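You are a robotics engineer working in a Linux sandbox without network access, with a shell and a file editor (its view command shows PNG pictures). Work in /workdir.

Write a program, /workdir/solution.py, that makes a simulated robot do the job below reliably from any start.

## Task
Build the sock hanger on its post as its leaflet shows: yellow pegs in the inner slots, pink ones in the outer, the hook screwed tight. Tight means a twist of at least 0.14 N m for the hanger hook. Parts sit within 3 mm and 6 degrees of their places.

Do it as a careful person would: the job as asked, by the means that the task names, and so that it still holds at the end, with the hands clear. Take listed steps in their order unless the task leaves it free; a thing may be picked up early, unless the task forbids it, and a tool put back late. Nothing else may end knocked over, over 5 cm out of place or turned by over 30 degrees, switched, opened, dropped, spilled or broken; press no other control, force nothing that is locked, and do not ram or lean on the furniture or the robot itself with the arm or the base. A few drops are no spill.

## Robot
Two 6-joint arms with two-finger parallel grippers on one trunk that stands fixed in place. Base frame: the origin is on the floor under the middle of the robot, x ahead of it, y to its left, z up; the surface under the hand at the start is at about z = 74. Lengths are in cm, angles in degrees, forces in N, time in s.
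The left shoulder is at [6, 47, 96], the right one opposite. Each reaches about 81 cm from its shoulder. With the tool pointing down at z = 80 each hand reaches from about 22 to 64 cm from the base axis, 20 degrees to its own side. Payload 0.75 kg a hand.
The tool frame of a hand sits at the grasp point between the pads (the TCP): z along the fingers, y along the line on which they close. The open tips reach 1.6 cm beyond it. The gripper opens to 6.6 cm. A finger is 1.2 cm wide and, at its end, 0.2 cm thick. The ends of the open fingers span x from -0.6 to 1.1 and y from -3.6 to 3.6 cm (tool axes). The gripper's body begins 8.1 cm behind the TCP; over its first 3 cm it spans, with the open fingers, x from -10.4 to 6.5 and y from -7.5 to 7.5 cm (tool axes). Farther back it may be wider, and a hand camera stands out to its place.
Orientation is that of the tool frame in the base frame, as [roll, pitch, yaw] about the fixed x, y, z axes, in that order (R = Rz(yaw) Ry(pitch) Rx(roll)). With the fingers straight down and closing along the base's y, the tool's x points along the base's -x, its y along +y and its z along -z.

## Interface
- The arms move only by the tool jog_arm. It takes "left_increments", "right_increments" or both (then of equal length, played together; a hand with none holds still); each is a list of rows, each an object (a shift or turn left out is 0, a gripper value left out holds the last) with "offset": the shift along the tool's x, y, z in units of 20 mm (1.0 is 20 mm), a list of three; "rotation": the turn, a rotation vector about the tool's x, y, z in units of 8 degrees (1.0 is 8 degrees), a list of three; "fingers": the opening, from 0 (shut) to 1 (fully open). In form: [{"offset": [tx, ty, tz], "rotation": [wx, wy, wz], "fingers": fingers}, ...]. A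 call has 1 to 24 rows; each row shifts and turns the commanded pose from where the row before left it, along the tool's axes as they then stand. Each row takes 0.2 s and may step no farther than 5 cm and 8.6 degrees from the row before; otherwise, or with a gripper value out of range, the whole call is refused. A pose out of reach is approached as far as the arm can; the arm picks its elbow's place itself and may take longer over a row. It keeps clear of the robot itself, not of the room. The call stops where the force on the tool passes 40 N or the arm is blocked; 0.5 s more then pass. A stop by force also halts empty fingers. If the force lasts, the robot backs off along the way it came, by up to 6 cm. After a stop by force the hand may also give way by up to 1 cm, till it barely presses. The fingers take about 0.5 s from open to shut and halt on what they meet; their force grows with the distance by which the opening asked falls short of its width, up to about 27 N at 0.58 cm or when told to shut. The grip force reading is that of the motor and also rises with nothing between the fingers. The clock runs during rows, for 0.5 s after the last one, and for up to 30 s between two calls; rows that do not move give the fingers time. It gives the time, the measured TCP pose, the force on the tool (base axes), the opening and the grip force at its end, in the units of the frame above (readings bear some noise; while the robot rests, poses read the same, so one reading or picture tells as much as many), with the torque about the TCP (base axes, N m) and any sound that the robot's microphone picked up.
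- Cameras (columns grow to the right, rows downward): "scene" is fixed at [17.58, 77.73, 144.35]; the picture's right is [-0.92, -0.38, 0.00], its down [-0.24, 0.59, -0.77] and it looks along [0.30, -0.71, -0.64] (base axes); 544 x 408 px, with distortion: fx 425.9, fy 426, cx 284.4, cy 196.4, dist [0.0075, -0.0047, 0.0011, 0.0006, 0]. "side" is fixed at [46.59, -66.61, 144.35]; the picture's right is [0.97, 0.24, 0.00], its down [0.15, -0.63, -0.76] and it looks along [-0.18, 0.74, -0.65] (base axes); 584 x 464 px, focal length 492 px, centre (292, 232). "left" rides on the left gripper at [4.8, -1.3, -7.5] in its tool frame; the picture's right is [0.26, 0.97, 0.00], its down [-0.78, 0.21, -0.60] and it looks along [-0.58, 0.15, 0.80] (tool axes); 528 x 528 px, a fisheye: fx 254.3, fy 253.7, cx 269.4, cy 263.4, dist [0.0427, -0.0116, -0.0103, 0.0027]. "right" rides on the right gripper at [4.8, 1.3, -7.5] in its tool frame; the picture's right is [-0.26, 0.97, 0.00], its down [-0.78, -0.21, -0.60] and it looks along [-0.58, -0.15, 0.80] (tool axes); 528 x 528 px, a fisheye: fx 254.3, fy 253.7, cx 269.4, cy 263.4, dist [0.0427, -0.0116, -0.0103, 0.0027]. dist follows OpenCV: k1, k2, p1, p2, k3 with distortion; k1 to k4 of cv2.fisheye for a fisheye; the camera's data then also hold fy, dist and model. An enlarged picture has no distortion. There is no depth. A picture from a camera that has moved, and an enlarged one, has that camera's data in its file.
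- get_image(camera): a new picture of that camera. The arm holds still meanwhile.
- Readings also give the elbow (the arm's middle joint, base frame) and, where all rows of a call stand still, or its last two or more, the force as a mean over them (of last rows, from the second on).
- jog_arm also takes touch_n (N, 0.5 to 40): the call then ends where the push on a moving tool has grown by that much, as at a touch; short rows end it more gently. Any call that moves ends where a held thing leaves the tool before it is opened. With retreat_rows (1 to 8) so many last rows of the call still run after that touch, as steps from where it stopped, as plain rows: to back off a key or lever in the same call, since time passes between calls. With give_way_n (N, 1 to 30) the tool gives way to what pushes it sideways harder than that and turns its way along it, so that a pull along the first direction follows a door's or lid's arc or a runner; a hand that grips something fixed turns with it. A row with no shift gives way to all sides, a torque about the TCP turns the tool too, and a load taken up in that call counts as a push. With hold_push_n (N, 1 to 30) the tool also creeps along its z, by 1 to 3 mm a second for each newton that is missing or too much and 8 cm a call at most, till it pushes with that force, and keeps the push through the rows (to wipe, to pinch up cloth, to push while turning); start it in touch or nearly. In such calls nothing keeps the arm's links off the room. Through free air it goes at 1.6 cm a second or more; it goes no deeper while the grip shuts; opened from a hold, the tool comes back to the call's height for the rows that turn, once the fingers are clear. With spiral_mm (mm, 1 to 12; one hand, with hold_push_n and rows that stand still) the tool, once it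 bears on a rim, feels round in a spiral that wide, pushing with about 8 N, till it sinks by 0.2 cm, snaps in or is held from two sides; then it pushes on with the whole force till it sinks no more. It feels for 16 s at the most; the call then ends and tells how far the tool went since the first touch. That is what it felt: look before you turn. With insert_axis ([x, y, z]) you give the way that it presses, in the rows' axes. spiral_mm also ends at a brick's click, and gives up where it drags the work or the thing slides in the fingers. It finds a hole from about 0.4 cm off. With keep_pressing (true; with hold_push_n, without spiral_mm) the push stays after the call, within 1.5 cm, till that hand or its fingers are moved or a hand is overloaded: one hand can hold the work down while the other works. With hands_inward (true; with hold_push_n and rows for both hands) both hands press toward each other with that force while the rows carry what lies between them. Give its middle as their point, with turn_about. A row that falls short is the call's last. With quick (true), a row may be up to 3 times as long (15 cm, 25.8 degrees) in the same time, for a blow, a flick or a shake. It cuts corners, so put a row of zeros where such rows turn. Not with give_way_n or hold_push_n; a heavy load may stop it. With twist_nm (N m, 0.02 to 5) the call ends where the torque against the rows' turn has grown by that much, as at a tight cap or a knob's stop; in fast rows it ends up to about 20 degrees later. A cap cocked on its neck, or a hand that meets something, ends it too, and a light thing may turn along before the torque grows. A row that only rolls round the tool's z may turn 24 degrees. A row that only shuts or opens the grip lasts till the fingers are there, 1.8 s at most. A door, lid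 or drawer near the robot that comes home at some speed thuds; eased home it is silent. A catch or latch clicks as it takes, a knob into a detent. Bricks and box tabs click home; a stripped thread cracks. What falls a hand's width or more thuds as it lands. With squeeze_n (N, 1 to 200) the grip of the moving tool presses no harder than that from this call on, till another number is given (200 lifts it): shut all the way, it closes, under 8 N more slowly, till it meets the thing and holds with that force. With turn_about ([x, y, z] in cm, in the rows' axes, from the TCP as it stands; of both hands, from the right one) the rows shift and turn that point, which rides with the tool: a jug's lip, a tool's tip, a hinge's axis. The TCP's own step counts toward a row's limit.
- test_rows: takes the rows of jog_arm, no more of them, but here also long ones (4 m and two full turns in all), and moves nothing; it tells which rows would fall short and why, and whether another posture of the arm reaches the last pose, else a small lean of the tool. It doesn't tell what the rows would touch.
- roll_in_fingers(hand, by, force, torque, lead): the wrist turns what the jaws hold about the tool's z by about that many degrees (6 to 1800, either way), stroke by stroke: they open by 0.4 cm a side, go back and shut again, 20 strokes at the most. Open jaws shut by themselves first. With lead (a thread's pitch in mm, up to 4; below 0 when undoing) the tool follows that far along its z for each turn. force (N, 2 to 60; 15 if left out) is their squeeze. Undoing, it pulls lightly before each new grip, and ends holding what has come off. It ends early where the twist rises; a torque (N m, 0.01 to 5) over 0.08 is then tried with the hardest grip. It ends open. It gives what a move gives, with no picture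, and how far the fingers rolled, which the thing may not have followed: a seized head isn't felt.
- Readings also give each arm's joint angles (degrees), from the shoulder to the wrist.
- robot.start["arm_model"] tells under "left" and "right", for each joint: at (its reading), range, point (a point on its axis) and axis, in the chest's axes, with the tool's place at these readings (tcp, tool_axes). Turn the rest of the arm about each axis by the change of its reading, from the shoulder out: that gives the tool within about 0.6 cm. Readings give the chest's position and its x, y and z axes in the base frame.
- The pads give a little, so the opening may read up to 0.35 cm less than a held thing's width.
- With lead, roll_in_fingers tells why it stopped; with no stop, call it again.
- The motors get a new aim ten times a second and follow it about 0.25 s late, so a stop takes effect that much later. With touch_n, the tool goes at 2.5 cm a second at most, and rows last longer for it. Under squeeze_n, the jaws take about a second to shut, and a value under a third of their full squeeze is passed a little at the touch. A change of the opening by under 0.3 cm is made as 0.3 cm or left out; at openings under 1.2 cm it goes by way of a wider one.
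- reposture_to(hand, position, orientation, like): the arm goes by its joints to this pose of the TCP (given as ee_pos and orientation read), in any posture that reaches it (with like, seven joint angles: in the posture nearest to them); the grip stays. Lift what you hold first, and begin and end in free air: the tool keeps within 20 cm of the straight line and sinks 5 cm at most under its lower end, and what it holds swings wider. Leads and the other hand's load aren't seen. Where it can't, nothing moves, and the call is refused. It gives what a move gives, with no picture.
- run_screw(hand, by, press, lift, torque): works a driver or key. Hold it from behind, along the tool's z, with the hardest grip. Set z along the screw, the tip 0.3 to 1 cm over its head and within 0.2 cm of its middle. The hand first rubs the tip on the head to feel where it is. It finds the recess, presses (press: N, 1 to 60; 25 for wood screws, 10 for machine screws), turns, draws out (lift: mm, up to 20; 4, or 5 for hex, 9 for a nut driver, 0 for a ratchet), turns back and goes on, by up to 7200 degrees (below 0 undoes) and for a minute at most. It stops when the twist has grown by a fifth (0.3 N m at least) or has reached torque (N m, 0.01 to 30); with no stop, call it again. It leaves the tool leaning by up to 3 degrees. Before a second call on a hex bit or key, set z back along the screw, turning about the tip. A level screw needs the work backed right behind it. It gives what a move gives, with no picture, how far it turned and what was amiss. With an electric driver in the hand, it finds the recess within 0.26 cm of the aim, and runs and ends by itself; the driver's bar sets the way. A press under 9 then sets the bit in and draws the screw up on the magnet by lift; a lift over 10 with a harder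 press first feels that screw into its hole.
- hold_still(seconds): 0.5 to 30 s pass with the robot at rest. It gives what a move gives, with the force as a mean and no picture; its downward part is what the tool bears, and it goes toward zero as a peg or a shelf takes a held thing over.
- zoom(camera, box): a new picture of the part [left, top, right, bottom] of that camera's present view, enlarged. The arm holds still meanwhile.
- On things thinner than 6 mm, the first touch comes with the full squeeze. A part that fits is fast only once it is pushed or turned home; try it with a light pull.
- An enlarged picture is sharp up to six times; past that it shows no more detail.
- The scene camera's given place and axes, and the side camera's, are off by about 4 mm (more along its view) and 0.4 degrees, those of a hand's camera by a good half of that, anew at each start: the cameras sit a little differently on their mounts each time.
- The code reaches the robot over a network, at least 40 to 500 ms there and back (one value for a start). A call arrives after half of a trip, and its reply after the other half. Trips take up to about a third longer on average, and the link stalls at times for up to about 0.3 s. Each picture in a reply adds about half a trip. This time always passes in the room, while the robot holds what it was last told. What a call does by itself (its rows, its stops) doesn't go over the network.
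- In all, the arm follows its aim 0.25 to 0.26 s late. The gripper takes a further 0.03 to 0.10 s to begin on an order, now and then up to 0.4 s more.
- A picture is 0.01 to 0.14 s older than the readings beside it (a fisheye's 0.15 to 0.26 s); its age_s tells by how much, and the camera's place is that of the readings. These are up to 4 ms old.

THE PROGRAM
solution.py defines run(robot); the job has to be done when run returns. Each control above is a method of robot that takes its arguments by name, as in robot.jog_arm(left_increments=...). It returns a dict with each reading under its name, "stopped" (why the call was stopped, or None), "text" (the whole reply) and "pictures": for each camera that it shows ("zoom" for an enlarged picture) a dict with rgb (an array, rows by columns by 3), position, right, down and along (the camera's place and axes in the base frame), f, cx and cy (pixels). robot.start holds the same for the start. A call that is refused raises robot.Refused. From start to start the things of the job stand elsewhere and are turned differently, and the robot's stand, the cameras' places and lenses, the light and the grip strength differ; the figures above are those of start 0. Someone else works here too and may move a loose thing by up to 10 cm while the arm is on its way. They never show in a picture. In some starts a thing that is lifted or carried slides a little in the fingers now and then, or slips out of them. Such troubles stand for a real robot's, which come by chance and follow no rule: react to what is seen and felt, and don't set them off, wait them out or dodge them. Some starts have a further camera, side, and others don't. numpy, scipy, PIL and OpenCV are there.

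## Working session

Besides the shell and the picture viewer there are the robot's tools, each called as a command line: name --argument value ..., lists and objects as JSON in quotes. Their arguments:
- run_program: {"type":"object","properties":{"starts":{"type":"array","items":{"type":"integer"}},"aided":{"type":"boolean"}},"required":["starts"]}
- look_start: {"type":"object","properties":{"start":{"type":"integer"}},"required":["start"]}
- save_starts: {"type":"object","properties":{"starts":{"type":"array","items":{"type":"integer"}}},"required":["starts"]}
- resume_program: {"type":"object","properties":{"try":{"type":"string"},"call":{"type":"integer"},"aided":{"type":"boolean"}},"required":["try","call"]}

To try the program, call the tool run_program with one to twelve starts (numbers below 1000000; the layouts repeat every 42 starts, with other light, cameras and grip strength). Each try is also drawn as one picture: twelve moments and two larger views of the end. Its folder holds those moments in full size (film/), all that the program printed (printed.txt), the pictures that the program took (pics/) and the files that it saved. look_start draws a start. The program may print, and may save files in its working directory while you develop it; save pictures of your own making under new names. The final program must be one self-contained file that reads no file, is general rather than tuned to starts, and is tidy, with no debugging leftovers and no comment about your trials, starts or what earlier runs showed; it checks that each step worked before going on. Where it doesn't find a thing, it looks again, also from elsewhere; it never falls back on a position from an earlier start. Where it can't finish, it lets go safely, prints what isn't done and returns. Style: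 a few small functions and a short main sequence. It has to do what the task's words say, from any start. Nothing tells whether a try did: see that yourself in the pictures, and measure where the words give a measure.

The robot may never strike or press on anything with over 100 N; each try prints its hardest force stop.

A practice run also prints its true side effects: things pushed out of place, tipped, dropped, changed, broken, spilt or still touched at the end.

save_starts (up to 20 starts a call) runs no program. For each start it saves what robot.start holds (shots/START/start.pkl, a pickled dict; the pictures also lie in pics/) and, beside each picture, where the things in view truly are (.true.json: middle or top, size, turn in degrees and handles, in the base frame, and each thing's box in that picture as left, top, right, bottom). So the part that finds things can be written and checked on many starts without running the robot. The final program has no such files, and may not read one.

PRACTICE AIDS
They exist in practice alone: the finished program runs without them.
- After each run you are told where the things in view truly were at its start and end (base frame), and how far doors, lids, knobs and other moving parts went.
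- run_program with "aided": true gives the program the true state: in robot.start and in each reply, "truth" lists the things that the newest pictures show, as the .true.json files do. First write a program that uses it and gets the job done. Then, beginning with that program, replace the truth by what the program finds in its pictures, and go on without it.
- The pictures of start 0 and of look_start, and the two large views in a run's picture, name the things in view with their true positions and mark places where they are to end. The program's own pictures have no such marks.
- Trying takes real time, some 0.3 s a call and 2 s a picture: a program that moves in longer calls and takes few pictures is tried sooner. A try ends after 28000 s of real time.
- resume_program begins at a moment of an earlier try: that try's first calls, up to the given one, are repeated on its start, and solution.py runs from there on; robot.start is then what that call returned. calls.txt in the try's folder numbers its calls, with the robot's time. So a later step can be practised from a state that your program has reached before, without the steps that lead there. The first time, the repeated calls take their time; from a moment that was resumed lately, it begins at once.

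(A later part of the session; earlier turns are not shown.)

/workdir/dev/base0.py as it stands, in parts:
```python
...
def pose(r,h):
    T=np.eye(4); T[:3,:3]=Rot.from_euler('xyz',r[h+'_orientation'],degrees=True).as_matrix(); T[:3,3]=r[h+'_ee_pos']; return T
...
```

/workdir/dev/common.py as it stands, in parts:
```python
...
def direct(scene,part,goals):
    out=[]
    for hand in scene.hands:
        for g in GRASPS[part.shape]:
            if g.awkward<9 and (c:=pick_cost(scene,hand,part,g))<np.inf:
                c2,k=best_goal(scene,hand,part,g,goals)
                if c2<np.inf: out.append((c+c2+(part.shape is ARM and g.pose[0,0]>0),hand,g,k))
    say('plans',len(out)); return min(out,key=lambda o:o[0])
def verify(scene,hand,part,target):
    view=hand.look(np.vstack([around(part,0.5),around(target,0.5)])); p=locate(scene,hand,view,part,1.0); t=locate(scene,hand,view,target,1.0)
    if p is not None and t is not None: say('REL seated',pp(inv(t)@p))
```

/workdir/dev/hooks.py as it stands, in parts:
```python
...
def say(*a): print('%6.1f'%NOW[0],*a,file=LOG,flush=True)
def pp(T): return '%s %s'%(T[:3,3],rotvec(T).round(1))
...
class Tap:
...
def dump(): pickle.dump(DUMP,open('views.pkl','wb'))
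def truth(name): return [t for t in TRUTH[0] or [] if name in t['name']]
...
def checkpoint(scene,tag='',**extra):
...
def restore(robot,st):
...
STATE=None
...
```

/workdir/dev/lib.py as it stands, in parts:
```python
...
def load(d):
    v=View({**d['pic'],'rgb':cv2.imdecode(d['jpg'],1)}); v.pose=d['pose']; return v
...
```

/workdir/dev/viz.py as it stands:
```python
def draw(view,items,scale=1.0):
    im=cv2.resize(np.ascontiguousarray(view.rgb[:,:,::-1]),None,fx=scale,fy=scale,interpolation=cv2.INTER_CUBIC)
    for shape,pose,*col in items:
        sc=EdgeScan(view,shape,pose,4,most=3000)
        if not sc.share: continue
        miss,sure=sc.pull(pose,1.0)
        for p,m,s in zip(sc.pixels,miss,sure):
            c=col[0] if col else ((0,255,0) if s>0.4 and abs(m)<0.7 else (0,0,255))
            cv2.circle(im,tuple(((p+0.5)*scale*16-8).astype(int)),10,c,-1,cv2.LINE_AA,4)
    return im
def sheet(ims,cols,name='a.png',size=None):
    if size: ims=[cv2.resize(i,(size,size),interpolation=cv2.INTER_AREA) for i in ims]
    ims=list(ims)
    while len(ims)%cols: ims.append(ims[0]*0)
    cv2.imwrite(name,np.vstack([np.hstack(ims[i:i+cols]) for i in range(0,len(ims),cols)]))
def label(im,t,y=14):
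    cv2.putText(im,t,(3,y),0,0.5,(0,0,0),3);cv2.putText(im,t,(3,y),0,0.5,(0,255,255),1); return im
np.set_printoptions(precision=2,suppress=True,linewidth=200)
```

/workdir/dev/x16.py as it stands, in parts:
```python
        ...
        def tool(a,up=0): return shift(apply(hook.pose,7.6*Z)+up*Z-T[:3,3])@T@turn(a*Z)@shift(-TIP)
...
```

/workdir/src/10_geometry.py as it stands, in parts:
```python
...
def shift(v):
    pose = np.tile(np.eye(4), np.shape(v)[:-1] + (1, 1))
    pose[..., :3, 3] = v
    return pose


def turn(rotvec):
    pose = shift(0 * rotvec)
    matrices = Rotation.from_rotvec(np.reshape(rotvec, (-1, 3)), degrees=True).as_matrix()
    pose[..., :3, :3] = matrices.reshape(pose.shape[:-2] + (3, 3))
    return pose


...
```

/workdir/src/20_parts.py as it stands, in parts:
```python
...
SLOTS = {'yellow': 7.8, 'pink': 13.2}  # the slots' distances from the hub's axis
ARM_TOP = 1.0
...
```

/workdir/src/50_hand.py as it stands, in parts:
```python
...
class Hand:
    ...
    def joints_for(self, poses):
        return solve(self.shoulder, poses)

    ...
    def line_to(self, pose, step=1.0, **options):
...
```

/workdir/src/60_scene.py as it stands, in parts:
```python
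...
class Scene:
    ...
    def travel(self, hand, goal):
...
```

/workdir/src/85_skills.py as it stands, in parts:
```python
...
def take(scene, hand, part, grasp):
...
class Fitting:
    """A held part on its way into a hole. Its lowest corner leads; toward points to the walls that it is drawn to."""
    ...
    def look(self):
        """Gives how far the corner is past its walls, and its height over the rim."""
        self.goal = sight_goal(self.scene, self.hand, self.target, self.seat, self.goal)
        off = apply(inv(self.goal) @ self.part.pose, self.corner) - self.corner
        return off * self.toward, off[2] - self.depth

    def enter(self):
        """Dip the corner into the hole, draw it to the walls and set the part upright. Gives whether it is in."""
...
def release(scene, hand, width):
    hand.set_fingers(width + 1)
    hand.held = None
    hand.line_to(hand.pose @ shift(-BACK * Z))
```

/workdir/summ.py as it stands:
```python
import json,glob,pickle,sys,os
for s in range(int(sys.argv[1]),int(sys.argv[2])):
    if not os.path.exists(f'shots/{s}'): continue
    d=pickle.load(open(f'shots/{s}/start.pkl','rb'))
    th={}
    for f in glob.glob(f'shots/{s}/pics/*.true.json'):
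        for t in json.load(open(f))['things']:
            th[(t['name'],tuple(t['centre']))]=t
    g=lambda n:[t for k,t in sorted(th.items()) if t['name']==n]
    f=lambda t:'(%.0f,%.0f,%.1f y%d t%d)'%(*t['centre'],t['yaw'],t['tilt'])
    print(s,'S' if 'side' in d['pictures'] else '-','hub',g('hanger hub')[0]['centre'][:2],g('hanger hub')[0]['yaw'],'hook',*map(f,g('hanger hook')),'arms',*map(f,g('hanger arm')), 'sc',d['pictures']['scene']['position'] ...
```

```bash
cd /workdir; cat src/70_finding.py src/75_survey.py
```

```text
# ---------------------------------------------------------------- finding and measuring things

SIGHT = unit(np.array([-0.3, 0, 1]))  # where a hand camera sees past its fingers, in tool axes
GOOD, SURE = 0.55, 0.66  # the least match of a fit that is believed, where the part was expected and where it wasn't
LYING, STANDING = (1.5, 10), ((1.5, 1.5, 0.2), (0.5, 0.5, 15))  # how far off a first guess may be


def ball(point, radius):
    return point + radius * np.vstack([np.eye(3), -np.eye(3)])


def viewpoints(scene, hand, point, distance):
    """Free postures in which a hand's camera sees a point from above, the best first."""
    outward = point - hand.shoulder
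    heading = np.degrees(np.arctan2(outward[1], outward[0]))
    yaw, tilt, roll = box(range(-60, 61, 20), range(-10, 61, 10), range(-90, 91, 30)).T[..., None]
    poses = shift(point) @ turn((heading + yaw) * Z) @ turn((180 - tilt) * Y) @ turn(roll * Z)
    poses = poses @ shift(-hand.mount[:3, 3] - distance * SIGHT)
    joints = hand.joints_for(poses)
    costs = strain(joints) + 6 * (1 + (poses[:, :3, :3] @ SIGHT)[:, 2]) + (abs(yaw + roll) + abs(yaw))[:, 0] / 200
    things = scene.things()
    return (joints[k] for k in np.argsort(costs) if costs[k] < 4 and scene.room(hand, joints[k], 3, things) >= 3)


def screen(scene, hand, view, but):
    """Tell a view what may hide the part that is looked for."""
    other = scene.other(hand)
    bodies = [(fingers(round(hand.opening, 1)), view.pose @ inv(hand.mount)), (RAIL, view.pose @ inv(hand.mount))]
    bodies += gripper(other.pose, other.opening)[:2]
    bodies += [(part.shape, part.pose) for part in [scene.hub] + scene.parts if part is not but]
    bodies += [(POST, scene.board), (RACKS, shift(-0.7 * Z) @ scene.board)]
    view.screens = [(solids, inv(view.pose) @ pose, 0.06 if solids is bodies[0][0] else 0.0) for solids, pose in bodies
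                    if view.sees(apply(inv(view.pose) @ pose, solids.rim))]


def blobs(view, colour, height, area):
    """Where a colour shows on the level at this height, within area (x range, y range); the largest patches first."""
    x, y = np.meshgrid(*[np.arange(*span, 0.25) for span in area])
    points = apply(inv(view.pose), np.dstack([x, y, np.full_like(x, height)]))
    pixels = view.project(points)
    shown = sample(view.mask(colour) * (1 - view.hidden()), pixels) * view.inside(pixels) * (points[..., 2] > 1)
    _, _, stats, middles = cv2.connectedComponentsWithStats((cv2.blur(shown, (3, 3)) > 0.5).astype(np.uint8))
    found = sorted(zip(stats[1:, 4] / 16, middles[1:]), key=lambda f: -f[0])
    return [(size, np.array([x[0, 0] + middle[0] / 4, y[0, 0] + middle[1] / 4, height])) for size, middle in found]


def best(fits):
    return max(fits, key=lambda found: found.match)


def search(view, shape, groups, reach, count=10, slack=LYING):
    """Fits, in the camera's frame, from the likeliest of each group of guesses in the base frame."""
    starts = sorted((match_outlines(view, shape, inv(view.pose) @ poses, reach) for poses in groups), key=lambda s: -s[0])
    return [best(fit(view, shape, pose, slack, span) for span in (12, 32)) for _, pose in starts[:count]]


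def polish(scene, view, shape, found, slack, rounds):
    """Try again from poses that would look much the same."""
    for _ in range(rounds if found.share else 0):
        step = scene.random.multivariate_normal(np.zeros(6), inv(found.info)) * scene.random.uniform(0.5, 2)
        found = best([found, fit(view, shape, nudge(found.pose, shape.middle, step), slack, 12)])
    return found


def see_hub(hand, view, guess, reach):
    view.screens = [(fingers(round(hand.opening, 1)), inv(hand.mount), 0.3)]
    return best(search(view, HUB, [[guess @ turn(yaw * Z)] for yaw in (0, -18, 18, -36, 36)], reach))


def find_hub(scene):
    for hand, y in itertools.product(scene.hands, (0, 15, -15)):
        scene.travel(hand, next(viewpoints(scene, hand, np.array([45, y, 84.5]), 30)))
        for size, middle in blobs(hand.look(), 'teal', 84.0, ((25, 68), (-35, 35)))[:3]:
            view = hand.look(ball(middle, 7))
            found = see_hub(hand, view, shift(middle) @ turn(-45 * Z), 3)
            pose = view.pose @ found.pose
            if found.match > GOOD and angle(pose[:3, 2], Z) < 12 and abs(pose[2, 3] - 84.5) < 4:
                scene.hub.pose = level(pose)
                return
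        scene.park(hand)
    raise Trouble('the hub is not to be seen')


def level(pose):
    """The hub's pose set upright, with the socket on its x axis pointing ahead and to the right."""
    return shift(pose[:3, 3]) @ turn((np.degrees(np.arctan2(pose[1, 0], pose[0, 0])) % 90 - 90) * Z)


def hub_sightings(scene, hand):
    """Look at the hub from unlike postures, and at the fingers: they show where the camera sits on the hand."""
    postures = np.array(list(itertools.islice(viewpoints(scene, hand, scene.hub.pose[:3, 3], 21), 120)))
    chosen = [postures[0]]
    while len(chosen) < 6:
        apart = norm((postures[:, None] - chosen) * [1, 1, 1, 1, 1, 0.4], axis=2).min(1)
        chosen.append(postures[apart.argmax()])
    sightings, mounts, open_fingers = [], [], fingers(round(hand.opening, 1))
    for joints in chosen[:1] + sorted(chosen[1:], key=lambda joints: joints[5]):
        scene.travel(hand, joints)
        tips = apply(hand.pose, box([-1.2, 1.8], [-4.6, 4.6], [1.6]))
        view = hand.look(np.vstack([tips, ball(scene.hub.pose[:3, 3], 6.5)]))
        mounts += [fit(view, open_fingers, inv(hand.given_mount) @ shift(off), (0.4, 0.1), 24)
                   for off in scene.random.normal(0, 0.2, (6, 3))]
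        found = see_hub(hand, view, scene.hub.pose, 4)
        if found.match > GOOD and found.share > 0.6 and gap(view.pose @ found.pose, scene.hub.pose)[1] < 20:
            sightings.append((view.reading, found.pose))
    if len(sightings) < 3 or best(mounts).match < GOOD:
        raise Trouble(f"the {hand.name} camera doesn't make out the hub or its fingers")
    hand.mount = shift(inv(best(mounts).pose)[:3, 3] - hand.given_mount[:3, 3]) @ hand.given_mount
    scene.park(hand)
    return sightings


def calibrate(scene):
    """Find the joint offsets with which both hands see the hub in one place."""
    sightings = [hub_sightings(scene, hand) for hand in scene.hands]

    def hub_at(values):
        return shift(values[12:15]) @ scene.hub.pose @ turn(values[15] * Z)

    def misses(values):
        found = [values[:12] / np.tile([0.8, 0.8, 1.0, 3, 3, 3], 2)]
        for hand, seen, offsets in zip(scene.hands, sightings, values[:12].reshape(2, 6)):
            for reading, pose in seen:
                miss = inv(hub_at(values)) @ hand.pose_at(reading + offsets) @ hand.mount @ pose
                found += [miss[:3, 3] / 0.15, rotvec(miss) / 0.6]
        return np.concatenate(found)

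    values = least_squares(misses, np.zeros(16), loss='soft_l1').x
    scene.hub.pose = hub_at(values)
    for hand, offsets in zip(scene.hands, values[:12].reshape(2, 6)):
        hand.target, hand.offsets = hand.target + offsets - hand.offsets, offsets
        hand.update(hand.reply)


def locate(scene, hand, view, part, reach):
    """Where a view shows a part that is expected within reach of its known pose; None if it doesn't."""
    screen(scene, hand, view, part)
    guess, slack, axes = inv(view.pose) @ part.pose, (0.5, 1.5 if part.seated else 4.0), np.eye(3)
    pivot, turns = part.shape.middle, np.vstack([0 * Z, scene.random.normal(0, 5, (24, 3))])
    if part is hand.held:
        guess, slack, axes = inv(hand.mount) @ hand.grip, ((0.5, 0.15, 0.5), (1, 4, 1)), hand.grip[:3, :3].T
        pivot, turns = apply(inv(hand.grip), TIP), np.linspace(-48, 48, 25)[:, None] * axes[:, 1]
    found = best(fit(view, part.shape, guess, slack, span, axes) for span in (6, 12, 24))
    if found.match < SURE and not part.seated:
        guesses = np.array([nudge(view.pose @ guess, pivot, np.r_[0, 0, 0, t]) for t in turns])
        found = best([found, *search(view, part.shape, guesses[:, None], reach, 6)])
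    return view.pose @ found.pose if found.match > GOOD and found.share > 0.15 else None


def around(part, reach):
    return np.vstack([ball(corner, reach) for corner in apply(part.pose, box(*zip(part.shape.low, part.shape.high)))])
# ---------------------------------------------------------------- looking for loose parts

NEEDED = {ARM: 4, HOOK: 1, **dict.fromkeys(PEGS.values(), 4)}
AREA = np.array([[-19, 19], [-55, 55]])  # where parts may lie, in the board's frame
SPOTS = box((-8, 8), (-42, -27, -10, 10, 27, 42), [BOARD_TOP])  # where to look, in the board's frame


def swept(yaws, tilt, roll):
    return turn(np.array(yaws)[:, None] * Z) @ turn(tilt * Y) @ turn(roll)


def lying_turns(shape):
    """The ways a part may lie, in groups."""
    if shape is ARM:
        return [swept(np.arange(first, first + 180, 7.5), tilt, roll * X)
                for first in (0, 180) for tilt in (-8, 8) for roll in range(0, 360, 90)]
    if shape is HOOK:
        return [swept(range(0, 360, 12), tilt, roll * Z) for roll in range(0, 360, 30) for tilt in (89, 103)]
    return [swept(range(0, 360, 12), tilt, roll * Z) for tilt, roll in ((93, 0), (93, 90), (180, 0))]


def along(eye, spot, height):
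    """The point at this height on the line from an eye through a spot."""
    return eye + (spot - eye) * (height - eye[2]) / (spot[2] - eye[2])


def identify(scene, view, shape, spot):
    """The pose of the part that a view shows at a patch of its colour, if it is one."""
    def laid(turns, floor):
        height = scene.board[2, 3] + floor - apply(turns[0], shape.extent - shape.middle)[:, 2].min()
        return shift(along(view.pose[:3, 3], spot, height)) @ turns @ shift(-shape.middle)

    def fits(groups, count, slack):
        found = search(view, shape, groups, 4, count, slack)
        return [polish(scene, view, shape, f, slack, int(100 * max(0, f.match - 0.5))) for f in found]

    def rests(found):
        corners = apply(inv(scene.board) @ view.pose @ found.pose, shape.extent)
        return -1.6 < GROUND.distance(corners).min() < 3.0 and corners[:, 0].mean() > AREA[0][0]

    found = fits([laid(turns, BOARD_TOP) for turns in lying_turns(shape)], 8, LYING)
    if shape is not ARM:
        floor = BOARD_TOP if shape is HOOK else RACK_TOP + shape.low[2]
        found += fits([laid(swept([yaw], 0, 0 * Z), floor) for yaw in range(0, 360, 24)], 3, STANDING)
    found = [f for f in found if f.match > SURE and f.share > (0.8 if shape is ARM else 0.35) and rests(f)]
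    if found:
        return view.pose @ max(found, key=lambda f: f.match ** 2 * match_outlines(view, shape, [f.pose], 0)[0]).pose


def missing(scene):
    return [shape for shape, count in NEEDED.items() if sum(part.shape is shape for part in scene.parts) < count]


def look_around(scene, hand):
    """Note the missing parts that a hand's camera shows from where it is."""
    view = hand.look()
    eye = view.pose[:3, 3]
    screen(scene, hand, view, None)
    for shape in missing(scene):
        patches = blobs(view, shape.colour, scene.board[2, 3] + BOARD_TOP + 1.2, AREA + scene.board[:2, 3:])
        for size, spot in patches[:8]:
            known = any(part.shape.cut(apply(inv(part.pose), np.array([eye + 1.1 * (spot - eye)])),
                                       apply(inv(part.pose), eye), 0.4) for part in scene.parts if part.shape is shape)
            if size > 0.4 * shape.size and norm((spot - eye)[:2]) < 27 and not known and shape in missing(scene):
                close = hand.look(ball(spot, shape.size + 3.5))
                screen(scene, hand, close, None)
                pose = identify(scene, close, shape, spot)
                if pose is not None and all(norm(apply(pose, shape.middle) - apply(part.pose, shape.middle)) > 0.9
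                                            for part in scene.parts if part.shape is shape):
                    scene.parts.append(Part(shape, pose))


def survey(scene, near):
    """Look over the board, first near these points, till no part is missing."""
    spots = apply(scene.board, SPOTS)
    for spot in [*near, *spots[np.argsort(norm(spots - near[0], axis=1))]]:
        if not missing(scene):
            break
        hand = min(scene.hands, key=lambda hand: norm(hand.shoulder - spot))
        joints = next(viewpoints(scene, hand, spot, 30), None)
        if joints is not None:
            hand.set_fingers(1.0)
            scene.travel(hand, joints)
            look_around(scene, hand)
```

```bash
cd /workdir; cat src/80_planning.py src/85_skills.py; cat dev/hooks.py dev/common.py dev/hk.py build.py
```

```text
# ---------------------------------------------------------------- choosing grasps

SPARE = 1.6  # how much wider than a part the fingers come to it
BACK = 5.0  # and from how far


class Grasp:
    """The tool's pose in a part's frame, the part's width there, and how ill it suits fitting the part."""

    def __init__(self, pose, width, awkward):
        self.pose, self.width, self.awkward = pose, width, awkward


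def pinches(middle, closing, up, half, width, awkward, leans=range(-75, 76, 15)):
    """Grasps on two faces about a middle, coming down against up, with the tips staying above their far edge."""
    grasps = []
    for lean, side in itertools.product(leans, (1, -1)):
        sin, cos = np.sin(np.radians(lean)), np.cos(np.radians(lean))
        along = sin * np.cross(up, closing) - cos * up
        depth = np.clip((half - 0.2 - 0.5 * abs(sin)) / max(cos, 0.01), -0.1, 0.9)
        pose = frame(middle + depth * along, side * closing, along) @ shift(-TIP)
        grasps.append(Grasp(pose, width, awkward + (lean / 60) ** 2))
    return grasps


def arm_grasps():
    across = [(x, Y, up, 0.5, 2.2, awkward) for x, awkward in ((2.6, 0), (3.4, 1), (5.4, np.inf), (10.5, np.inf),
                                                               (13.2, np.inf)) for up in (Z, -Z)]
    flat = [(x, Z, up, 1.1, 1.0, awkward) for x, awkward in ((5.2, 4), (10.5, np.inf)) for up in (Y, -Y)]
    return [grasp for x, *rest in across + flat for grasp in pinches(x * X + 0.5 * Z, *rest)]


def peg_grasps():
    faces = ((0.6 * Z, Y, Z, 0.6, 1.4, 0), (0.6 * Z, X, Z, 0.6, 2.2, 0), (-2.2 * Z, Y, Z, 1.0, 1.0, 2),
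             (-2.2 * Z, X, Z, 1.0, 1.5, 2))
    return [grasp for face in faces for grasp in pinches(*face)]


def hook_grasps():
    flats = [apply(turn(yaw * Z), X) for yaw in range(15, 180, 30)]
    grasps = [grasp for flat in flats for grasp in pinches(1.7 * Z, flat, Z, 1.0, 2.7, 0.5)]
    return grasps + pinches(9.7 * Z, Y, Z, 1.2, 0.76, 0)


GRASPS = {ARM: arm_grasps(), HOOK: hook_grasps(), **dict.fromkeys(PEGS.values(), peg_grasps())}
DEPTH = {ARM: 2.0, HOOK: 1.4, **dict.fromkeys(PEGS.values(), 5.8)}  # how far a part goes in


def tool_cost(scene, hand, part, tool, opening, rise):
    """How hard it is to have the tool at a part, to leave it backward and to lift it; endless where it can't be."""
    poses = np.array([tool @ shift(-0.3 * Z), tool @ shift(-1.5 * Z), tool @ shift(-BACK * Z), shift(rise * Z) @ tool])
    joints = hand.joints_for(poses)
    cost = strain(joints).max() + (np.inf if np.ptp(joints, axis=0).max() > 60 else 0)
    things = scene.things([part])
    for posture, least in zip(joints, (0.2, 0.35, 0.5, 0.5)):
        if cost < np.inf:
            room = clearance(hand.bodies(posture, opening), things, 2 * least + 0.2)
            cost += np.inf if room < least else soft(room, 2 * least + 0.2, least)
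    return cost


def pick_cost(scene, hand, part, grasp):
    return tool_cost(scene, hand, part, part.pose @ grasp.pose, grasp.width + SPARE, DEPTH[part.shape] + 1.5)


def best_goal(scene, hand, part, grasp, goals):
    """The cost of the easiest of these goal poses for a part in this grasp, and its number."""
    costs = strain(hand.joints_for(goals @ grasp.pose)) + grasp.awkward
    return min([(grasp.awkward + tool_cost(scene, hand, part, goals[k] @ grasp.pose, grasp.width + 1, DEPTH[part.shape] + 2), k)
                for k in np.argsort(costs)[:4] if costs[k] < np.inf], default=(np.inf, None))
# ---------------------------------------------------------------- taking, fitting and letting go

ENTRIES = {ARM: [(np.array([2.1 + 0.8 * x, 0.5 * y, -2.0]), np.array([x, y, 0])) for x in (-1, 1) for y in (-1, 1)],
           HOOK: [(0.45 * side, -side) for side in (X, -X, Y, -Y)],
           **dict.fromkeys(PEGS.values(), [(np.array([0, 0.5 * y, -5.8]), np.array([0, y, 0])) for y in (-1, 1)])}


def check_grip(scene, hand, view=None):
    """See how the held part sits in the fingers."""
    part = hand.held
    view = view or hand.look(around(part, 1))
    pose = locate(scene, hand, view, part, 1.5)
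    if pose is not None:
        hand.grip = hand.mount @ inv(view.pose) @ pose
        part.pose = hand.pose @ hand.grip
    return pose is not None


def take(scene, hand, part, grasp):
    hand.set_fingers(grasp.width + SPARE)
    scene.travel(hand, hand.joints_for(part.pose @ grasp.pose @ shift(-BACK * Z)))
    for back, reach in ((1.5, 1.5), (0, 0.6)):
        pose = locate(scene, hand, hand.look(around(part, reach)), part, reach)
        if pose is None and back:
            scene.parts.remove(part)
            raise Trouble("a part isn't where it was")
        part.pose = part.pose if pose is None else pose
        hand.line_to(part.pose @ grasp.pose @ shift(-back * Z))
        hand.settle(0.2)
    hand.set_fingers(0)
    hand.held, hand.grip = part, inv(grasp.pose)
    hand.line_to(shift((DEPTH[part.shape] + 1.5) * Z) @ hand.pose_at(hand.target))
    check_grip(scene, hand)


def sight_goal(scene, hand, target, seat, last=None):
    """One picture of the held part and of what takes it; gives the part's goal as the hand sees it."""
    view = hand.look(np.vstack([around(hand.held, 0.5), around(target, 0.5)]))
    check_grip(scene, hand, view)
    pose = locate(scene, hand, view, target, 1.0)
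    return pose @ seat if pose is not None else target.pose @ seat if last is None else last


class Fitting:
    """A held part on its way into a hole. Its lowest corner leads; toward points to the walls that it is drawn to."""

    def __init__(self, scene, hand, target, seat):
        self.scene, self.hand, self.target, self.seat = scene, hand, target, seat
        self.part, self.goal, self.depth = hand.held, target.pose @ seat, DEPTH[hand.held.shape]
        self.corner, self.toward = min(ENTRIES[self.part.shape], key=self.cost)

    def cost(self, entry):
        self.corner, self.toward = entry
        joints = self.hand.joints_for(self.tool(1, 0, 0.5))
        return strain(joints) + 2 * soft(clearance(self.hand.bodies(joints), self.scene.obstacles(self.hand), 1), 1, 0)

    def tool(self, lean, aside, height):
        """The tool's pose with the corner so far past its walls and so high over the rim."""
        tilt = turn(lean * np.cross(Z, self.toward) * ([-14, -14, 0] if self.part.shape is HOOK else [13, 9, 0]))
        return (self.goal @ shift(self.corner + aside * self.toward + (self.depth + height) * Z) @ tilt
                @ shift(-self.corner) @ inv(self.hand.grip))

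    def look(self):
        """Gives how far the corner is past its walls, and its height over the rim."""
        self.goal = sight_goal(self.scene, self.hand, self.target, self.seat, self.goal)
        off = apply(inv(self.goal) @ self.part.pose, self.corner) - self.corner
        return off * self.toward, off[2] - self.depth

    def enter(self):
        """Dip the corner into the hole, draw it to the walls and set the part upright. Gives whether it is in."""
        self.hand.line_to(self.tool(1, -0.25, 0.6), 0.7)
        self.hand.settle(0.15, 1)
        self.look()
        dip, aside = self.tool(1, -0.25, -0.4), np.full(3, 0.4)
        self.hand.line_to(dip, 0.3, still=0)
        for _ in range(3):
            self.hand.line_to(self.tool(1, aside, -0.45), 0.2)
            past, height = self.look()
            if past.max() > 0.2 and height > -0.15:
                return False
            if past.min() > -0.1:
                break
            aside = np.where(past < -0.1, aside + 0.25, 0.25)
        self.hand.line_to(self.tool(0, 0.2, -1.3), 0.12)
        return self.look()[1] < -0.5

    def push(self):
        for beyond in (0.6, 1.2, 1.8):
            self.hand.line_to(self.tool(0, 0, -self.depth - beyond), 0.4)
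            if self.look()[1] < 0.2 - self.depth:
                return True


def insert(scene, hand, target, seat):
    fitting = Fitting(scene, hand, target, seat)
    above = fitting.tool(1, 0, 3)
    scene.travel(hand, hand.joints_for(shift(-3 * above[:3, 0] * [1, 1, 0]) @ above))
    fitting.look()
    if not (any(fitting.enter() for _ in range(4)) and fitting.push()):
        raise Trouble("a part doesn't go in")


def release(scene, hand, width):
    hand.set_fingers(width + 1)
    hand.held = None
    hand.line_to(hand.pose @ shift(-BACK * Z))
import pickle,time,traceback
np.set_printoptions(precision=2,suppress=True,linewidth=250)
LOG=open('log.txt','w'); DUMP=[]; TRUTH=[None]; NOW=[0.0]
def say(*a): print('%6.1f'%NOW[0],*a,file=LOG,flush=True)
def pp(T): return '%s %s'%(T[:3,3],rotvec(T).round(1))
_jog=Hand.jog
def jog(self,rows,**o):
    r=_jog(self,rows,**o); NOW[0]=self.reply['t']; T=self.pose_at(self.target)
    say(self.name[0],len(rows),o or '','q',self.joints.round(),'p',self.pose[:3,3],'err',self.pose[:3,3]-T[:3,3],'lag',self.aim-self.reading,'F',self.reply[self.name+'_ft_force'],self.reply[self.name+'_moment'],'w',self.opening,r or '')
    if o or r: say('   TEXT',[l for l in self.reply['text'].split('\n') if not any(k in l for k in('_ee_pos','_orientation','_ft_force','_moment','_grip_','_joint angles','_elbow','chest ')) and not l.startswith('t:')])
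    return r
Hand.jog=jog
class Tap:
    def __init__(s,robot): s.__dict__.update(r=robot,n=0,pics=0,start=robot.start,Refused=robot.Refused); TRUTH[0]=robot.start.get('truth')
    def __getattr__(s,k):
        f=getattr(s.r,k)
        def g(**a):
            r=f(**a); s.n+=1
            if r.get('pictures'): s.pics+=1; TRUTH[0]=r.get('truth'); s.last=list(r['pictures'].values())[0]
            return r
        return g
_look=Hand.look
def look(self,points=None):
    v=_look(self,points); v.id=len(DUMP); v.hand=self.name
    DUMP.append(dict(hand=self.name,pic={k:x for k,x in self.robot.last.items() if k!='rgb'},jpg=cv2.imencode('.png',v.rgb)[1],pose=v.pose,mount=self.mount,opening=self.opening,truth=TRUTH[0],call=self.robot.n,t=NOW[0],fits=[]))
    say('LOOK',v.id,self.name,'call',self.robot.n); return v
Hand.look=look
def dump(): pickle.dump(DUMP,open('views.pkl','wb'))
def truth(name): return [t for t in TRUTH[0] or [] if name in t['name']]
def sname(s): return {HUB:'HUB',ARM:'ARM',HOOK:'HOOK',PEGS['yellow']:"PEGS['yellow']",PEGS['pink']:"PEGS['pink']"}.get(s)
LASTFIT=[]
_fit=fit
def fit(view,shape,pose,*a,**k):
    f=_fit(view,shape,pose,*a,**k); LASTFIT.append(f); return f
_locate=locate
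def locate(scene,hand,view,part,*a,**k):
    LASTFIT.clear(); r=_locate(scene,hand,view,part,*a,**k); f=max(LASTFIT,key=lambda f:f.match)
    DUMP[view.id]['fits'].append((sname(part.shape),f.pose,f.match,f.share,inv(view.pose)@part.pose)); T=view.pose@f.pose; m=part.shape.middle
    say('  locate',sname(part.shape),'n',len(LASTFIT),'m %.2f s %.2f'%(f.match,f.share),'mid',apply(T,m),'moved',apply(T,m)-apply(part.pose,m),rotvec(T@inv(part.pose)).round(1),'' if r is not None else 'REJECTED'); return r
SHAPES={'HUB':HUB,'ARM':ARM,'HOOK':HOOK,"PEGS['yellow']":PEGS['yellow'],"PEGS['pink']":PEGS['pink']}
import io
class _P(pickle.Pickler):
    def persistent_id(s,o):
        if isinstance(o,Shape): return 'S'+sname(o)
        if isinstance(o,Tap): return 'robot'
        if isinstance(o,View): return 'view'
        if isinstance(o,Scene): return None
def _state(o): return o.__dict__
def checkpoint(scene,tag='',**extra):
    r=scene.hands[0].robot; allp=[scene.hub]+scene.parts
    def enc(v):
        if isinstance(v,Part): return ('#part',allp.index(v))
        if isinstance(v,Shape): return ('#shape',sname(v))
        if isinstance(v,Hand): return ('#hand',scene.hands.index(v))
        if isinstance(v,Grasp): return ('#grasp',dict(v.__dict__))
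        if isinstance(v,(list,tuple)): return ('#seq',type(v)==list,[enc(x) for x in v])
        if isinstance(v,dict): return ('#dict',[(enc(k),enc(x)) for k,x in v.items()])
        return v
    E=lambda o,skip=():{k:enc(v) for k,v in o.__dict__.items() if k not in skip}
    st=dict(parts=[E(p) for p in allp],hands=[E(h,('robot','lens','reply')) for h in scene.hands],lens=[{k:x for k,x in h.lens.__dict__.items() if k not in('rgb','image','masks','screens')} for h in scene.hands],scene=E(scene,('hands','hub','parts')),extra={k:enc(v) for k,v in extra.items()},n=r.n)
    pickle.dump(st,open('state_%d.pkl'%r.n,'wb')); say('CHECKPOINT',r.n,tag)
def restore(robot,st):
    scene=Scene.__new__(Scene); robot.n=st['n']; allp=[Part.__new__(Part) for _ in st['parts']]; scene.hands=[Hand.__new__(Hand) for _ in range(2)]
    def dec(v):
        if isinstance(v,tuple) and v and isinstance(v[0],str):
            if v[0]=='#part': return allp[v[1]]
            if v[0]=='#shape': return SHAPES[v[1]]
            if v[0]=='#hand': return scene.hands[v[1]]
            if v[0]=='#grasp': g=Grasp.__new__(Grasp); g.__dict__.update(v[1]); return g
            if v[0]=='#seq': return (list if v[1] else tuple)(dec(x) for x in v[2])
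            if v[0]=='#dict': return {dec(k):dec(x) for k,x in v[1]}
        return v
    for o,d in zip(allp+scene.hands+[scene],st['parts']+st['hands']+[st['scene']]): o.__dict__.update({k:dec(v) for k,v in d.items()})
    scene.hub,scene.parts=allp[0],allp[1:]
    for h,l in zip(scene.hands,st['lens']):
        h.robot=robot; h.lens=View.__new__(View); h.lens.__dict__.update(l,rgb=np.zeros((528,528,3),np.uint8)); h.update(robot.start)
    return scene,{k:dec(v) for k,v in st['extra'].items()}
STATE=None
_sight=sight_goal
def sight_goal(scene,hand,target,seat,*a,**k):
    goal=_sight(scene,hand,target,seat,*a,**k); part=hand.held
    if goal is not None and part:
        rel=inv(goal)@part.pose; c=np.array([2.1,0,-2]) if part.shape is ARM else -DEPTH[part.shape]*Z if part.shape is not HOOK else 0*Z
        say('REL',apply(rel,c)-c,rotvec(rel).round(1),'grip',pp(hand.grip),'goal',goal[:3,3],rotvec(goal@inv(target.pose@seat)).round(1))
    return goal
_flook=Fitting.look
def flook(self):
    r=_flook(self); say('FIT past',r[0][:2],'h %.2f'%r[1],'F',self.hand.reply[self.hand.name+'_ft_force']); return r
Fitting.look=flook
_identify=identify
def identify(scene,view,shape,spot):
    LASTFIT.clear(); t0=time.process_time(); r=_identify(scene,view,shape,spot); d=DUMP[-1]; fs=sorted(LASTFIT,key=lambda f:-f.match)
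    f=fs[0] if r is None else min(fs,key=lambda f:sum(gap(d['pose']@f.pose,r)))
    d['fits'].append((sname(shape),f.pose,f.match,f.share,None)); d['spot']=spot; d['board']=scene.board; d['known']=[(sname(p.shape),p.pose) for p in scene.parts]; d['ok']=r is not None
    T=d['pose']@f.pose; c=apply(T,shape.middle); ts=truth({ARM:'hanger arm',HOOK:'hook'}.get(shape,shape.colour+' peg')); t=min(ts,key=lambda t:norm(c-t['centre']),default=None)
    say('IDENT',len(DUMP)-1,sname(shape),'m %.2f s %.2f'%(f.match,f.share),c,'tilt %.0f'%angle(T[:3,2],Z),'OK' if r is not None else 'NONE','true',t and (c-t['centre'],t['tilt']),'cpu %.1f'%(time.process_time()-t0)); return r
def true_all():
    return {t['name']+str(t['centre']):t for d in DUMP for t in d['truth'] or []}
def A(c,yaw,tilt): return shift(np.array(c))@turn(yaw*Z)@turn(tilt*Y)@shift(-ARM.middle)
def direct(scene,part,goals):
    out=[]
    for hand in scene.hands:
        for g in GRASPS[part.shape]:
            if g.awkward<9 and (c:=pick_cost(scene,hand,part,g))<np.inf:
                c2,k=best_goal(scene,hand,part,g,goals)
                if c2<np.inf: out.append((c+c2+(part.shape is ARM and g.pose[0,0]>0),hand,g,k))
    say('plans',len(out)); return min(out,key=lambda o:o[0])
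def verify(scene,hand,part,target):
    view=hand.look(np.vstack([around(part,0.5),around(target,0.5)])); p=locate(scene,hand,view,part,1.0); t=locate(scene,hand,view,target,1.0)
    if p is not None and t is not None: say('REL seated',pp(inv(t)@p))
def hk(): return [(t['centre'],t['yaw'],t['tilt']) for t in truth('hook')]
def see_hook(scene,hand,hook):
    view=hand.look(np.vstack([around(hook,0.5),around(scene.hub,0.5)])); p=locate(scene,hand,view,hook,1.0); t=locate(scene,hand,view,scene.hub,1.0)
    if p is not None: hook.pose=p
    say('REL hook',p is not None and pp(p),t is not None and p is not None and pp(inv(t)@p),hk())
import glob,sys,base64
args=sys.argv[1:]; state=[a for a in args if a.endswith('.pkl')]; args=[a for a in args if a not in state]
src='\n\n'.join(open(f).read() for f in sorted(glob.glob('src/*.py')))
extra=''.join('\n\n'+open('dev/'+f+'.py').read() for f in args)
if state: extra+='\nimport base64\nSTATE=pickle.loads(base64.b64decode(%r))\n'%base64.b64encode(open(state[0],'rb').read())
open('solution.py','w').write(src+extra); compile(src+extra,'solution.py','exec')
```

```bash
cd /workdir; cat dev/x11.py dev/x12.py dev/x13.py dev/x14.py dev/x16.py; cat dev/q.sh dev/show.py
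```

```text
def run(robot):
    robot=Tap(robot); scene,_=restore(robot,STATE)
    try:
        arms=scene.parts[:4]
        for part,k in ((arms[1],3),(arms[2],2)):
            seat=turn(90*k*Z)
            c,hand,g,k=direct(scene,part,scene.hub.pose@np.array([seat])); say('REL PLAN',c,hand.name,pp(g.pose),pp(seat))
            take(scene,hand,part,g); insert(scene,hand,scene.hub,seat); release(scene,hand,g.width); part.pose=scene.hub.pose@seat; verify(scene,hand,part,scene.hub)
        scene.park(hand); checkpoint(scene)
        hook=scene.parts[4]
        seats=[shift(Z)@turn(30*k*Z) for k in range(12)]
        c,hand,g,k=direct(scene,hook,scene.hub.pose@np.array(seats)); say('REL PLAN',c,hand.name,pp(g.pose),pp(seats[k]))
        take(scene,hand,hook,g); checkpoint(scene,seat=seats[k],g=g,hand=hand)
        scene.travel(hand,hand.joints_for(shift(5*Z)@scene.hub.pose@seats[k]@inv(hand.grip)))
        sight_goal(scene,hand,scene.hub,seats[k]); checkpoint(scene,seat=seats[k],g=g,hand=hand)
    except Exception: say(traceback.format_exc()); print('EXC')
    finally: dump()
def run(robot):
    robot=Tap(robot); scene=Scene(robot)
    try:
        for hand in scene.hands[::-1]: scene.park(hand)
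        find_hub(scene); calibrate(scene); say('hub',pp(scene.hub.pose))
        survey(scene,apply(scene.board,np.array([[0,25,BOARD_TOP],[-2,-27,BOARD_TOP]])))
        for hand in scene.hands[::-1]: scene.park(hand)
        say('SURVEY missing',[sname(s) for s in missing(scene)],'cpu',time.process_time()); checkpoint(scene)
        pickle.dump(robot.start['truth'],open('truth.pkl','wb'))
    except Exception: say(traceback.format_exc()); print('EXC')
    finally: dump()
def run(robot):
    robot=Tap(robot); scene,_=restore(robot,STATE)
    try:
        for _ in range(3):
            hook=[p for p in scene.parts if p.shape is HOOK][0]
            seats=[shift(Z)@turn(30*k*Z) for k in range(12)]
            GRASPS[HOOK]=pinches(9.7*Z,Y,Z,1.2,0.76,0)
            c,hand,g,k=direct(scene,hook,scene.hub.pose@np.array(seats)); say('REL PLAN',c,hand.name,pp(g.pose),pp(seats[k]))
            try: take(scene,hand,hook,g); break
            except Trouble as t: say('REL trouble',t); survey(scene,[hook.pose[:3,3]])
        seat=seats[k]
        scene.travel(hand,hand.joints_for(shift(5*Z)@scene.hub.pose@seat@inv(hand.grip)))
        goal=sight_goal(scene,hand,scene.hub,seat)
        for h in (2.6,2.4):
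            hand.line_to(shift(h*Z)@goal@inv(hand.grip),0.5); hand.settle(0.1,2); goal=sight_goal(scene,hand,scene.hub,seat,goal)
        checkpoint(scene,seat=seat,g=g,hand=hand,goal=goal)
        for h in (2.0,1.6,1.2,0.8,0.4,0):
            hand.line_to(shift(h*Z)@goal@inv(hand.grip),0.2); sight_goal(scene,hand,scene.hub,seat,goal)
            checkpoint(scene,seat=seat,g=g,hand=hand,goal=goal)
    except Exception: say(traceback.format_exc()); print('EXC')
    finally: dump()
def run(robot):
    robot=Tap(robot); scene,ex=restore(robot,STATE); hand,seat,g=ex['hand'],ex['seat'],ex['g']; scene.hub.seated=True
    try:
        f=Fitting(scene,hand,scene.hub,seat); say('REL corner',f.corner); f.look()
        say('REL enter',f.enter(),truth('hook'))
        checkpoint(scene,seat=seat,g=g,hand=hand,goal=f.goal)
        for h in (-1.7,-2.1):
            hand.line_to(f.tool(0,0,h),0.2); f.look(); say('REL true',truth('hook'))
            checkpoint(scene,seat=seat,g=g,hand=hand,goal=f.goal)
    except Exception: say(traceback.format_exc()); print('EXC')
    finally: dump()
def run(robot):
    robot=Tap(robot); scene,ex=restore(robot,STATE); hook,g,T,a=ex['hook'],ex['g'],ex['T'],ex['a']; scene.hub.seated=True; hand=scene.hands[0]
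    try:
        def tool(a,up=0): return shift(apply(hook.pose,7.6*Z)+up*Z-T[:3,3])@T@turn(a*Z)@shift(-TIP)
        for k in (2,4,6,8,10,13,16,20,24,28,32,38,44,50,60):
            hand.line_to(tool(a+k),twist_nm=5); hand.look(hook.pose[None,:3,3]); say('REL',k,'j',hand.joints[5].round(1),'Mz',hand.reply['left_moment'][2],'w',hand.opening,hand.reply['left_grip_force'],hk(),[t['yaw'] for t in truth('hub')+truth('board')],[l for l in hand.reply['text'].split('\n') if 'sound' in l or 'crack' in l or 'hear' in l])
    except Exception: say(traceback.format_exc()); print('EXC')
    finally: dump()
#!/bin/bash
dev/lg.sh $1 "${2:-REL|FIT|Trace|Error| q |TEXT|CHECK}" 400 | sed 's/q \[[^]]*\]//; s/lag \[[^]]*\]//; s/grip \[.*goal/goal/' | cut -c1-${3:-150}
exec(open('dev/env.py').read())
def load(d):
    v=View({**d['pic'],'rgb':cv2.imdecode(d['jpg'],1)}); v.pose=d['pose']; return v
if __name__=='__main__':
    D=pickle.load(open(sys.argv[1]+'/views.pkl','rb')); ids=eval(sys.argv[2]) if len(sys.argv)>2 else range(len(D))
    ims=[]
    for i in ids:
        v=load(D[i]); im=draw(v,[(eval(s),p) for s,p,*_ in D[i]['fits']]); label(im,'%d %s t%.0f '%(i,D[i]['hand'],D[i]['t'])+' '.join('%.2f/%.2f'%f[2:4] for f in D[i]['fits'])); ims.append(im)
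    cols=int(sys.argv[3]) if len(sys.argv)>3 else 6
    sheet(ims,cols,size=min(528,1920//cols))
```

```bash
cd /workdir
cat dev/env.py dev/lib.py dev/lg.sh; python - <<'E'
import pickle
st=pickle.load(open('runs/018_start0/state_90.pkl','rb'))
import numpy as np
np.set_printoptions(precision=2,suppress=True)
for p in st['parts']: print(p['shape'],p['pose'][:3,3],p['pose'][:3,0],p['pose'][:3,2])
E
python summ.py | head -50
```

```text
import glob,pickle,time,json,sys
for f in sorted(glob.glob('src/*.py'))+['dev/viz.py']: exec(compile(open(f).read(),f,'exec'))
def P(r,h):
    T=shift(r[h+'_ee_pos']); T[:3,:3]=Rotation.from_euler('xyz',r[h+'_orientation'],degrees=True).as_matrix(); return T
exec(open('dev/env.py').read())
from types import SimpleNamespace as NS
def load(d):
    v=View({**d['pic'],'rgb':cv2.imdecode(d['jpg'],1)}); v.pose=d['pose']; return v
SH={'HUB':HUB,'ARM':ARM,'HOOK':HOOK,"PEGS['yellow']":PEGS['yellow'],"PEGS['pink']":PEGS['pink']}
def mock(d):
    sc=Scene.__new__(Scene); sc.random=np.random.default_rng(0); sc.hub=Part(HUB,d['board']@turn(-45*Z)); sc.parts=[Part(SH[s],p) for s,p in d['known']]
    h=NS(opening=d['opening'],mount=d['mount'],held=None); sc.hands=[h,NS(pose=shift([0,0,300.]),opening=6.6,held=None)]
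    return sc,h
#!/bin/bash
# usage: lg.sh RUN pattern [width]
grep -hE "$2" $1/log.txt | sed -e 's/ \+/ /g' -e 's/\[ /[/g' -e 's/ \]/]/g' | cut -c1-${3:-170}
('#shape', 'HUB') [39.63  6.03 84.47] [ 0.71 -0.7   0.  ] [0. 0. 1.]
('#shape', 'ARM') [28.63 43.58 77.77] [ 0. -1.  0.] [0. 0. 1.]
('#shape', 'ARM') [39.63  6.03 84.47] [-0.7  -0.71  0.  ] [0. 0. 1.]
('#shape', 'ARM') [39.63  6.03 84.47] [-0.71  0.7   0.  ] [0. 0. 1.]
('#shape', 'ARM') [53.59 23.17 76.77] [-0.83  0.56  0.  ] [0. 0. 1.]
('#shape', 'HOOK') [ 30.13 -18.97  75.37] [0. 1. 0.] [0. 0. 1.]
('#shape', "PEGS['pink']") [ 39.35 -14.98  81.77] [-0.01  1.    0.  ] [0. 0. 1.]
('#shape', "PEGS['yellow']") [ 39.4  -19.98  81.77] [-0.01  1.    0.  ] [0. 0. 1.]
('#shape', "PEGS['pink']") [ 39.45 -24.98  81.77] [-0.01  1.    0.  ] [0. 0. 1.]
('#shape', "PEGS['yellow']") [ 39.51 -29.98  81.77] [-0.01  1.    0.  ] [0. 0. 1.]
('#shape', "PEGS['yellow']") [ 47.35 -14.89  81.77] [-0.01  1.    0.  ] [0. 0. 1.]
('#shape', "PEGS['pink']") [ 47.4  -19.89  81.77] [-0.01  1.    0.  ] [0. 0. 1.]
('#shape', "PEGS['yellow']") [ 47.45 -24.89  81.77] [-0.01  1.    0.  ] [0. 0. 1.]
('#shape', "PEGS['pink']") [ 47.5  -29.89  81.77] [-0.01  1.    0.  ] [0. 0. 1.]Traceback (most recent call last):
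  File "/workdir/summ.py", line 2, in <module>
    for s in range(int(sys.argv[1]),int(sys.argv[2])):
                       ~~~~~~~~^^^
IndexError: list index out of range
```

```bash
cd /workdir; cat > dev/x17.py <<'E'
def pegs(): return [(t['name'][:6],t['centre'],t['tilt']) for t in truth('peg') if t['centre'][1]>-12]
def run(robot):
    robot=Tap(robot); scene,_=restore(robot,STATE); scene.hub.seated=True
    for p in scene.parts[1:3]: p.seated=True
    try:
        arm=scene.parts[1]
        for part,colour in ((scene.parts[5],'pink'),(scene.parts[6],'yellow')):
            seats=[shift([SLOTS[colour],0,ARM_TOP])@turn(a*Z) for a in (0,180)]
            c,hand,g,k=direct(scene,part,arm.pose@np.array(seats)); say('REL PLAN',c,hand.name,pp(g.pose),g.width,pp(seats[k]))
            take(scene,hand,part,g); checkpoint(scene,seat=seats[k],g=g,hand=hand)
            f=Fitting(scene,hand,arm,seats[k]); above=f.tool(1,0,2)
            scene.travel(hand,hand.joints_for(above)); f.look()
            say('REL enter',f.enter(),pegs()); checkpoint(scene,seat=seats[k],g=g,hand=hand,goal=f.goal)
            for h in ((-2,-3) if colour=='pink' else (-2,-3,-4,-5,-5.5,-5.8,-6.2)):
                hand.line_to(f.tool(0,0,h),0.4); f.look(); say('REL true',h,pegs())
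            checkpoint(scene,seat=seats[k],g=g,hand=hand,goal=f.goal)
            release(scene,hand,g.width); part.pose=arm.pose@seats[k]; verify(scene,hand,part,arm); say('REL true',pegs())
    except Exception: say(traceback.format_exc()); print('EXC')
    finally: dump()
E
python build.py hooks common x17 runs/018_start0/state_90.pkl
```

```text
(no output)
```

resume_program --try "runs/018_start0" --call 90 --aided true

```text
start 0: the program ran to its end; ended at 237 s after 57 calls; force stops 0; side effects: hanger yellow3 is still touched; picture: runs/030_start0/film.png
truly, at the start (base frame, cm): hanger arm middle [53.8, 14.0, 75.5], turned -101.0 degrees; hanger arm middle [42.1, 14.5, 75.5], turned 168.0 degrees; hanger arm middle [47.4, 27.7, 75.8], turned 146.0 degrees; hanger arm middle [29.2, 35.4, 76.8], turned -90.0 degrees; yellow peg middle [47.7, -15.0, 79.0], turned -90.0 degrees; yellow peg middle [47.7, -25.0, 79.0], turned -90.0 degrees; yellow peg middle [39.7, -30.0, 79.0], turned -90.0 degrees; yellow peg middle [39.7, -20.0, 79.0], turned -90.0 degrees; pink peg middle [47.7, -20.0, 79.0], turned -90.0 degrees; pink peg middle [47.7, -30.0, 79.0], turned -90.0 degrees; pink peg middle [39.7, -15.0, 79.0], turned -90.0 degrees; pink peg middle [39.7, -25.0, 79.0], turned -90.0 degrees; hanger hook middle [30.7, -19.0, 80.0], turned -90.0 degrees; hanger hub middle [40.2, 6.0, 83.4], turned -45.0 degrees; sock hanger board middle [40.7, 6.0, 77.8], turned -90.0 degrees
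truly, at the end (base frame, cm): hanger arm middle [34.1, 11.5, 84.0], turned 135.0 degrees; hanger arm middle [34.1, 0.1, 82.8], turned -135.0 degrees; hanger arm middle [47.3, 27.6, 75.8], turned 146.0 degrees; hanger arm middle [29.2, 35.3, 76.8], turned -90.0 degrees; yellow peg middle [47.6, -15.0, 79.0], turned -90.0 degrees; yellow peg middle [47.6, -25.0, 79.0], turned -90.0 degrees; yellow peg middle [39.6, -30.0, 79.0], turned -90.0 degrees; yellow peg middle [33.7, -0.9, 85.8], turned -126.0 degrees; pink peg middle [47.6, -20.0, 79.0], turned -90.0 degrees; pink peg middle [47.6, -30.0, 79.0], turned -90.0 degrees; pink peg middle [30.6, -3.3, 80.9], turned -135.0 degrees; pink peg middle [39.6, -25.0, 79.0], turned -90.0 degrees; hanger hook middle [30.6, -19.0, 80.0], turned -90.0 degrees; hanger hub middle [39.9, 5.8, 83.6], turned -45.0 degrees; sock hanger board middle [40.6, 6.0, 77.8], turned -90.0 degrees; sock hanger leaflet middle [69.0, 11.8, 87.3], turned -93.0 degrees
EXC
```

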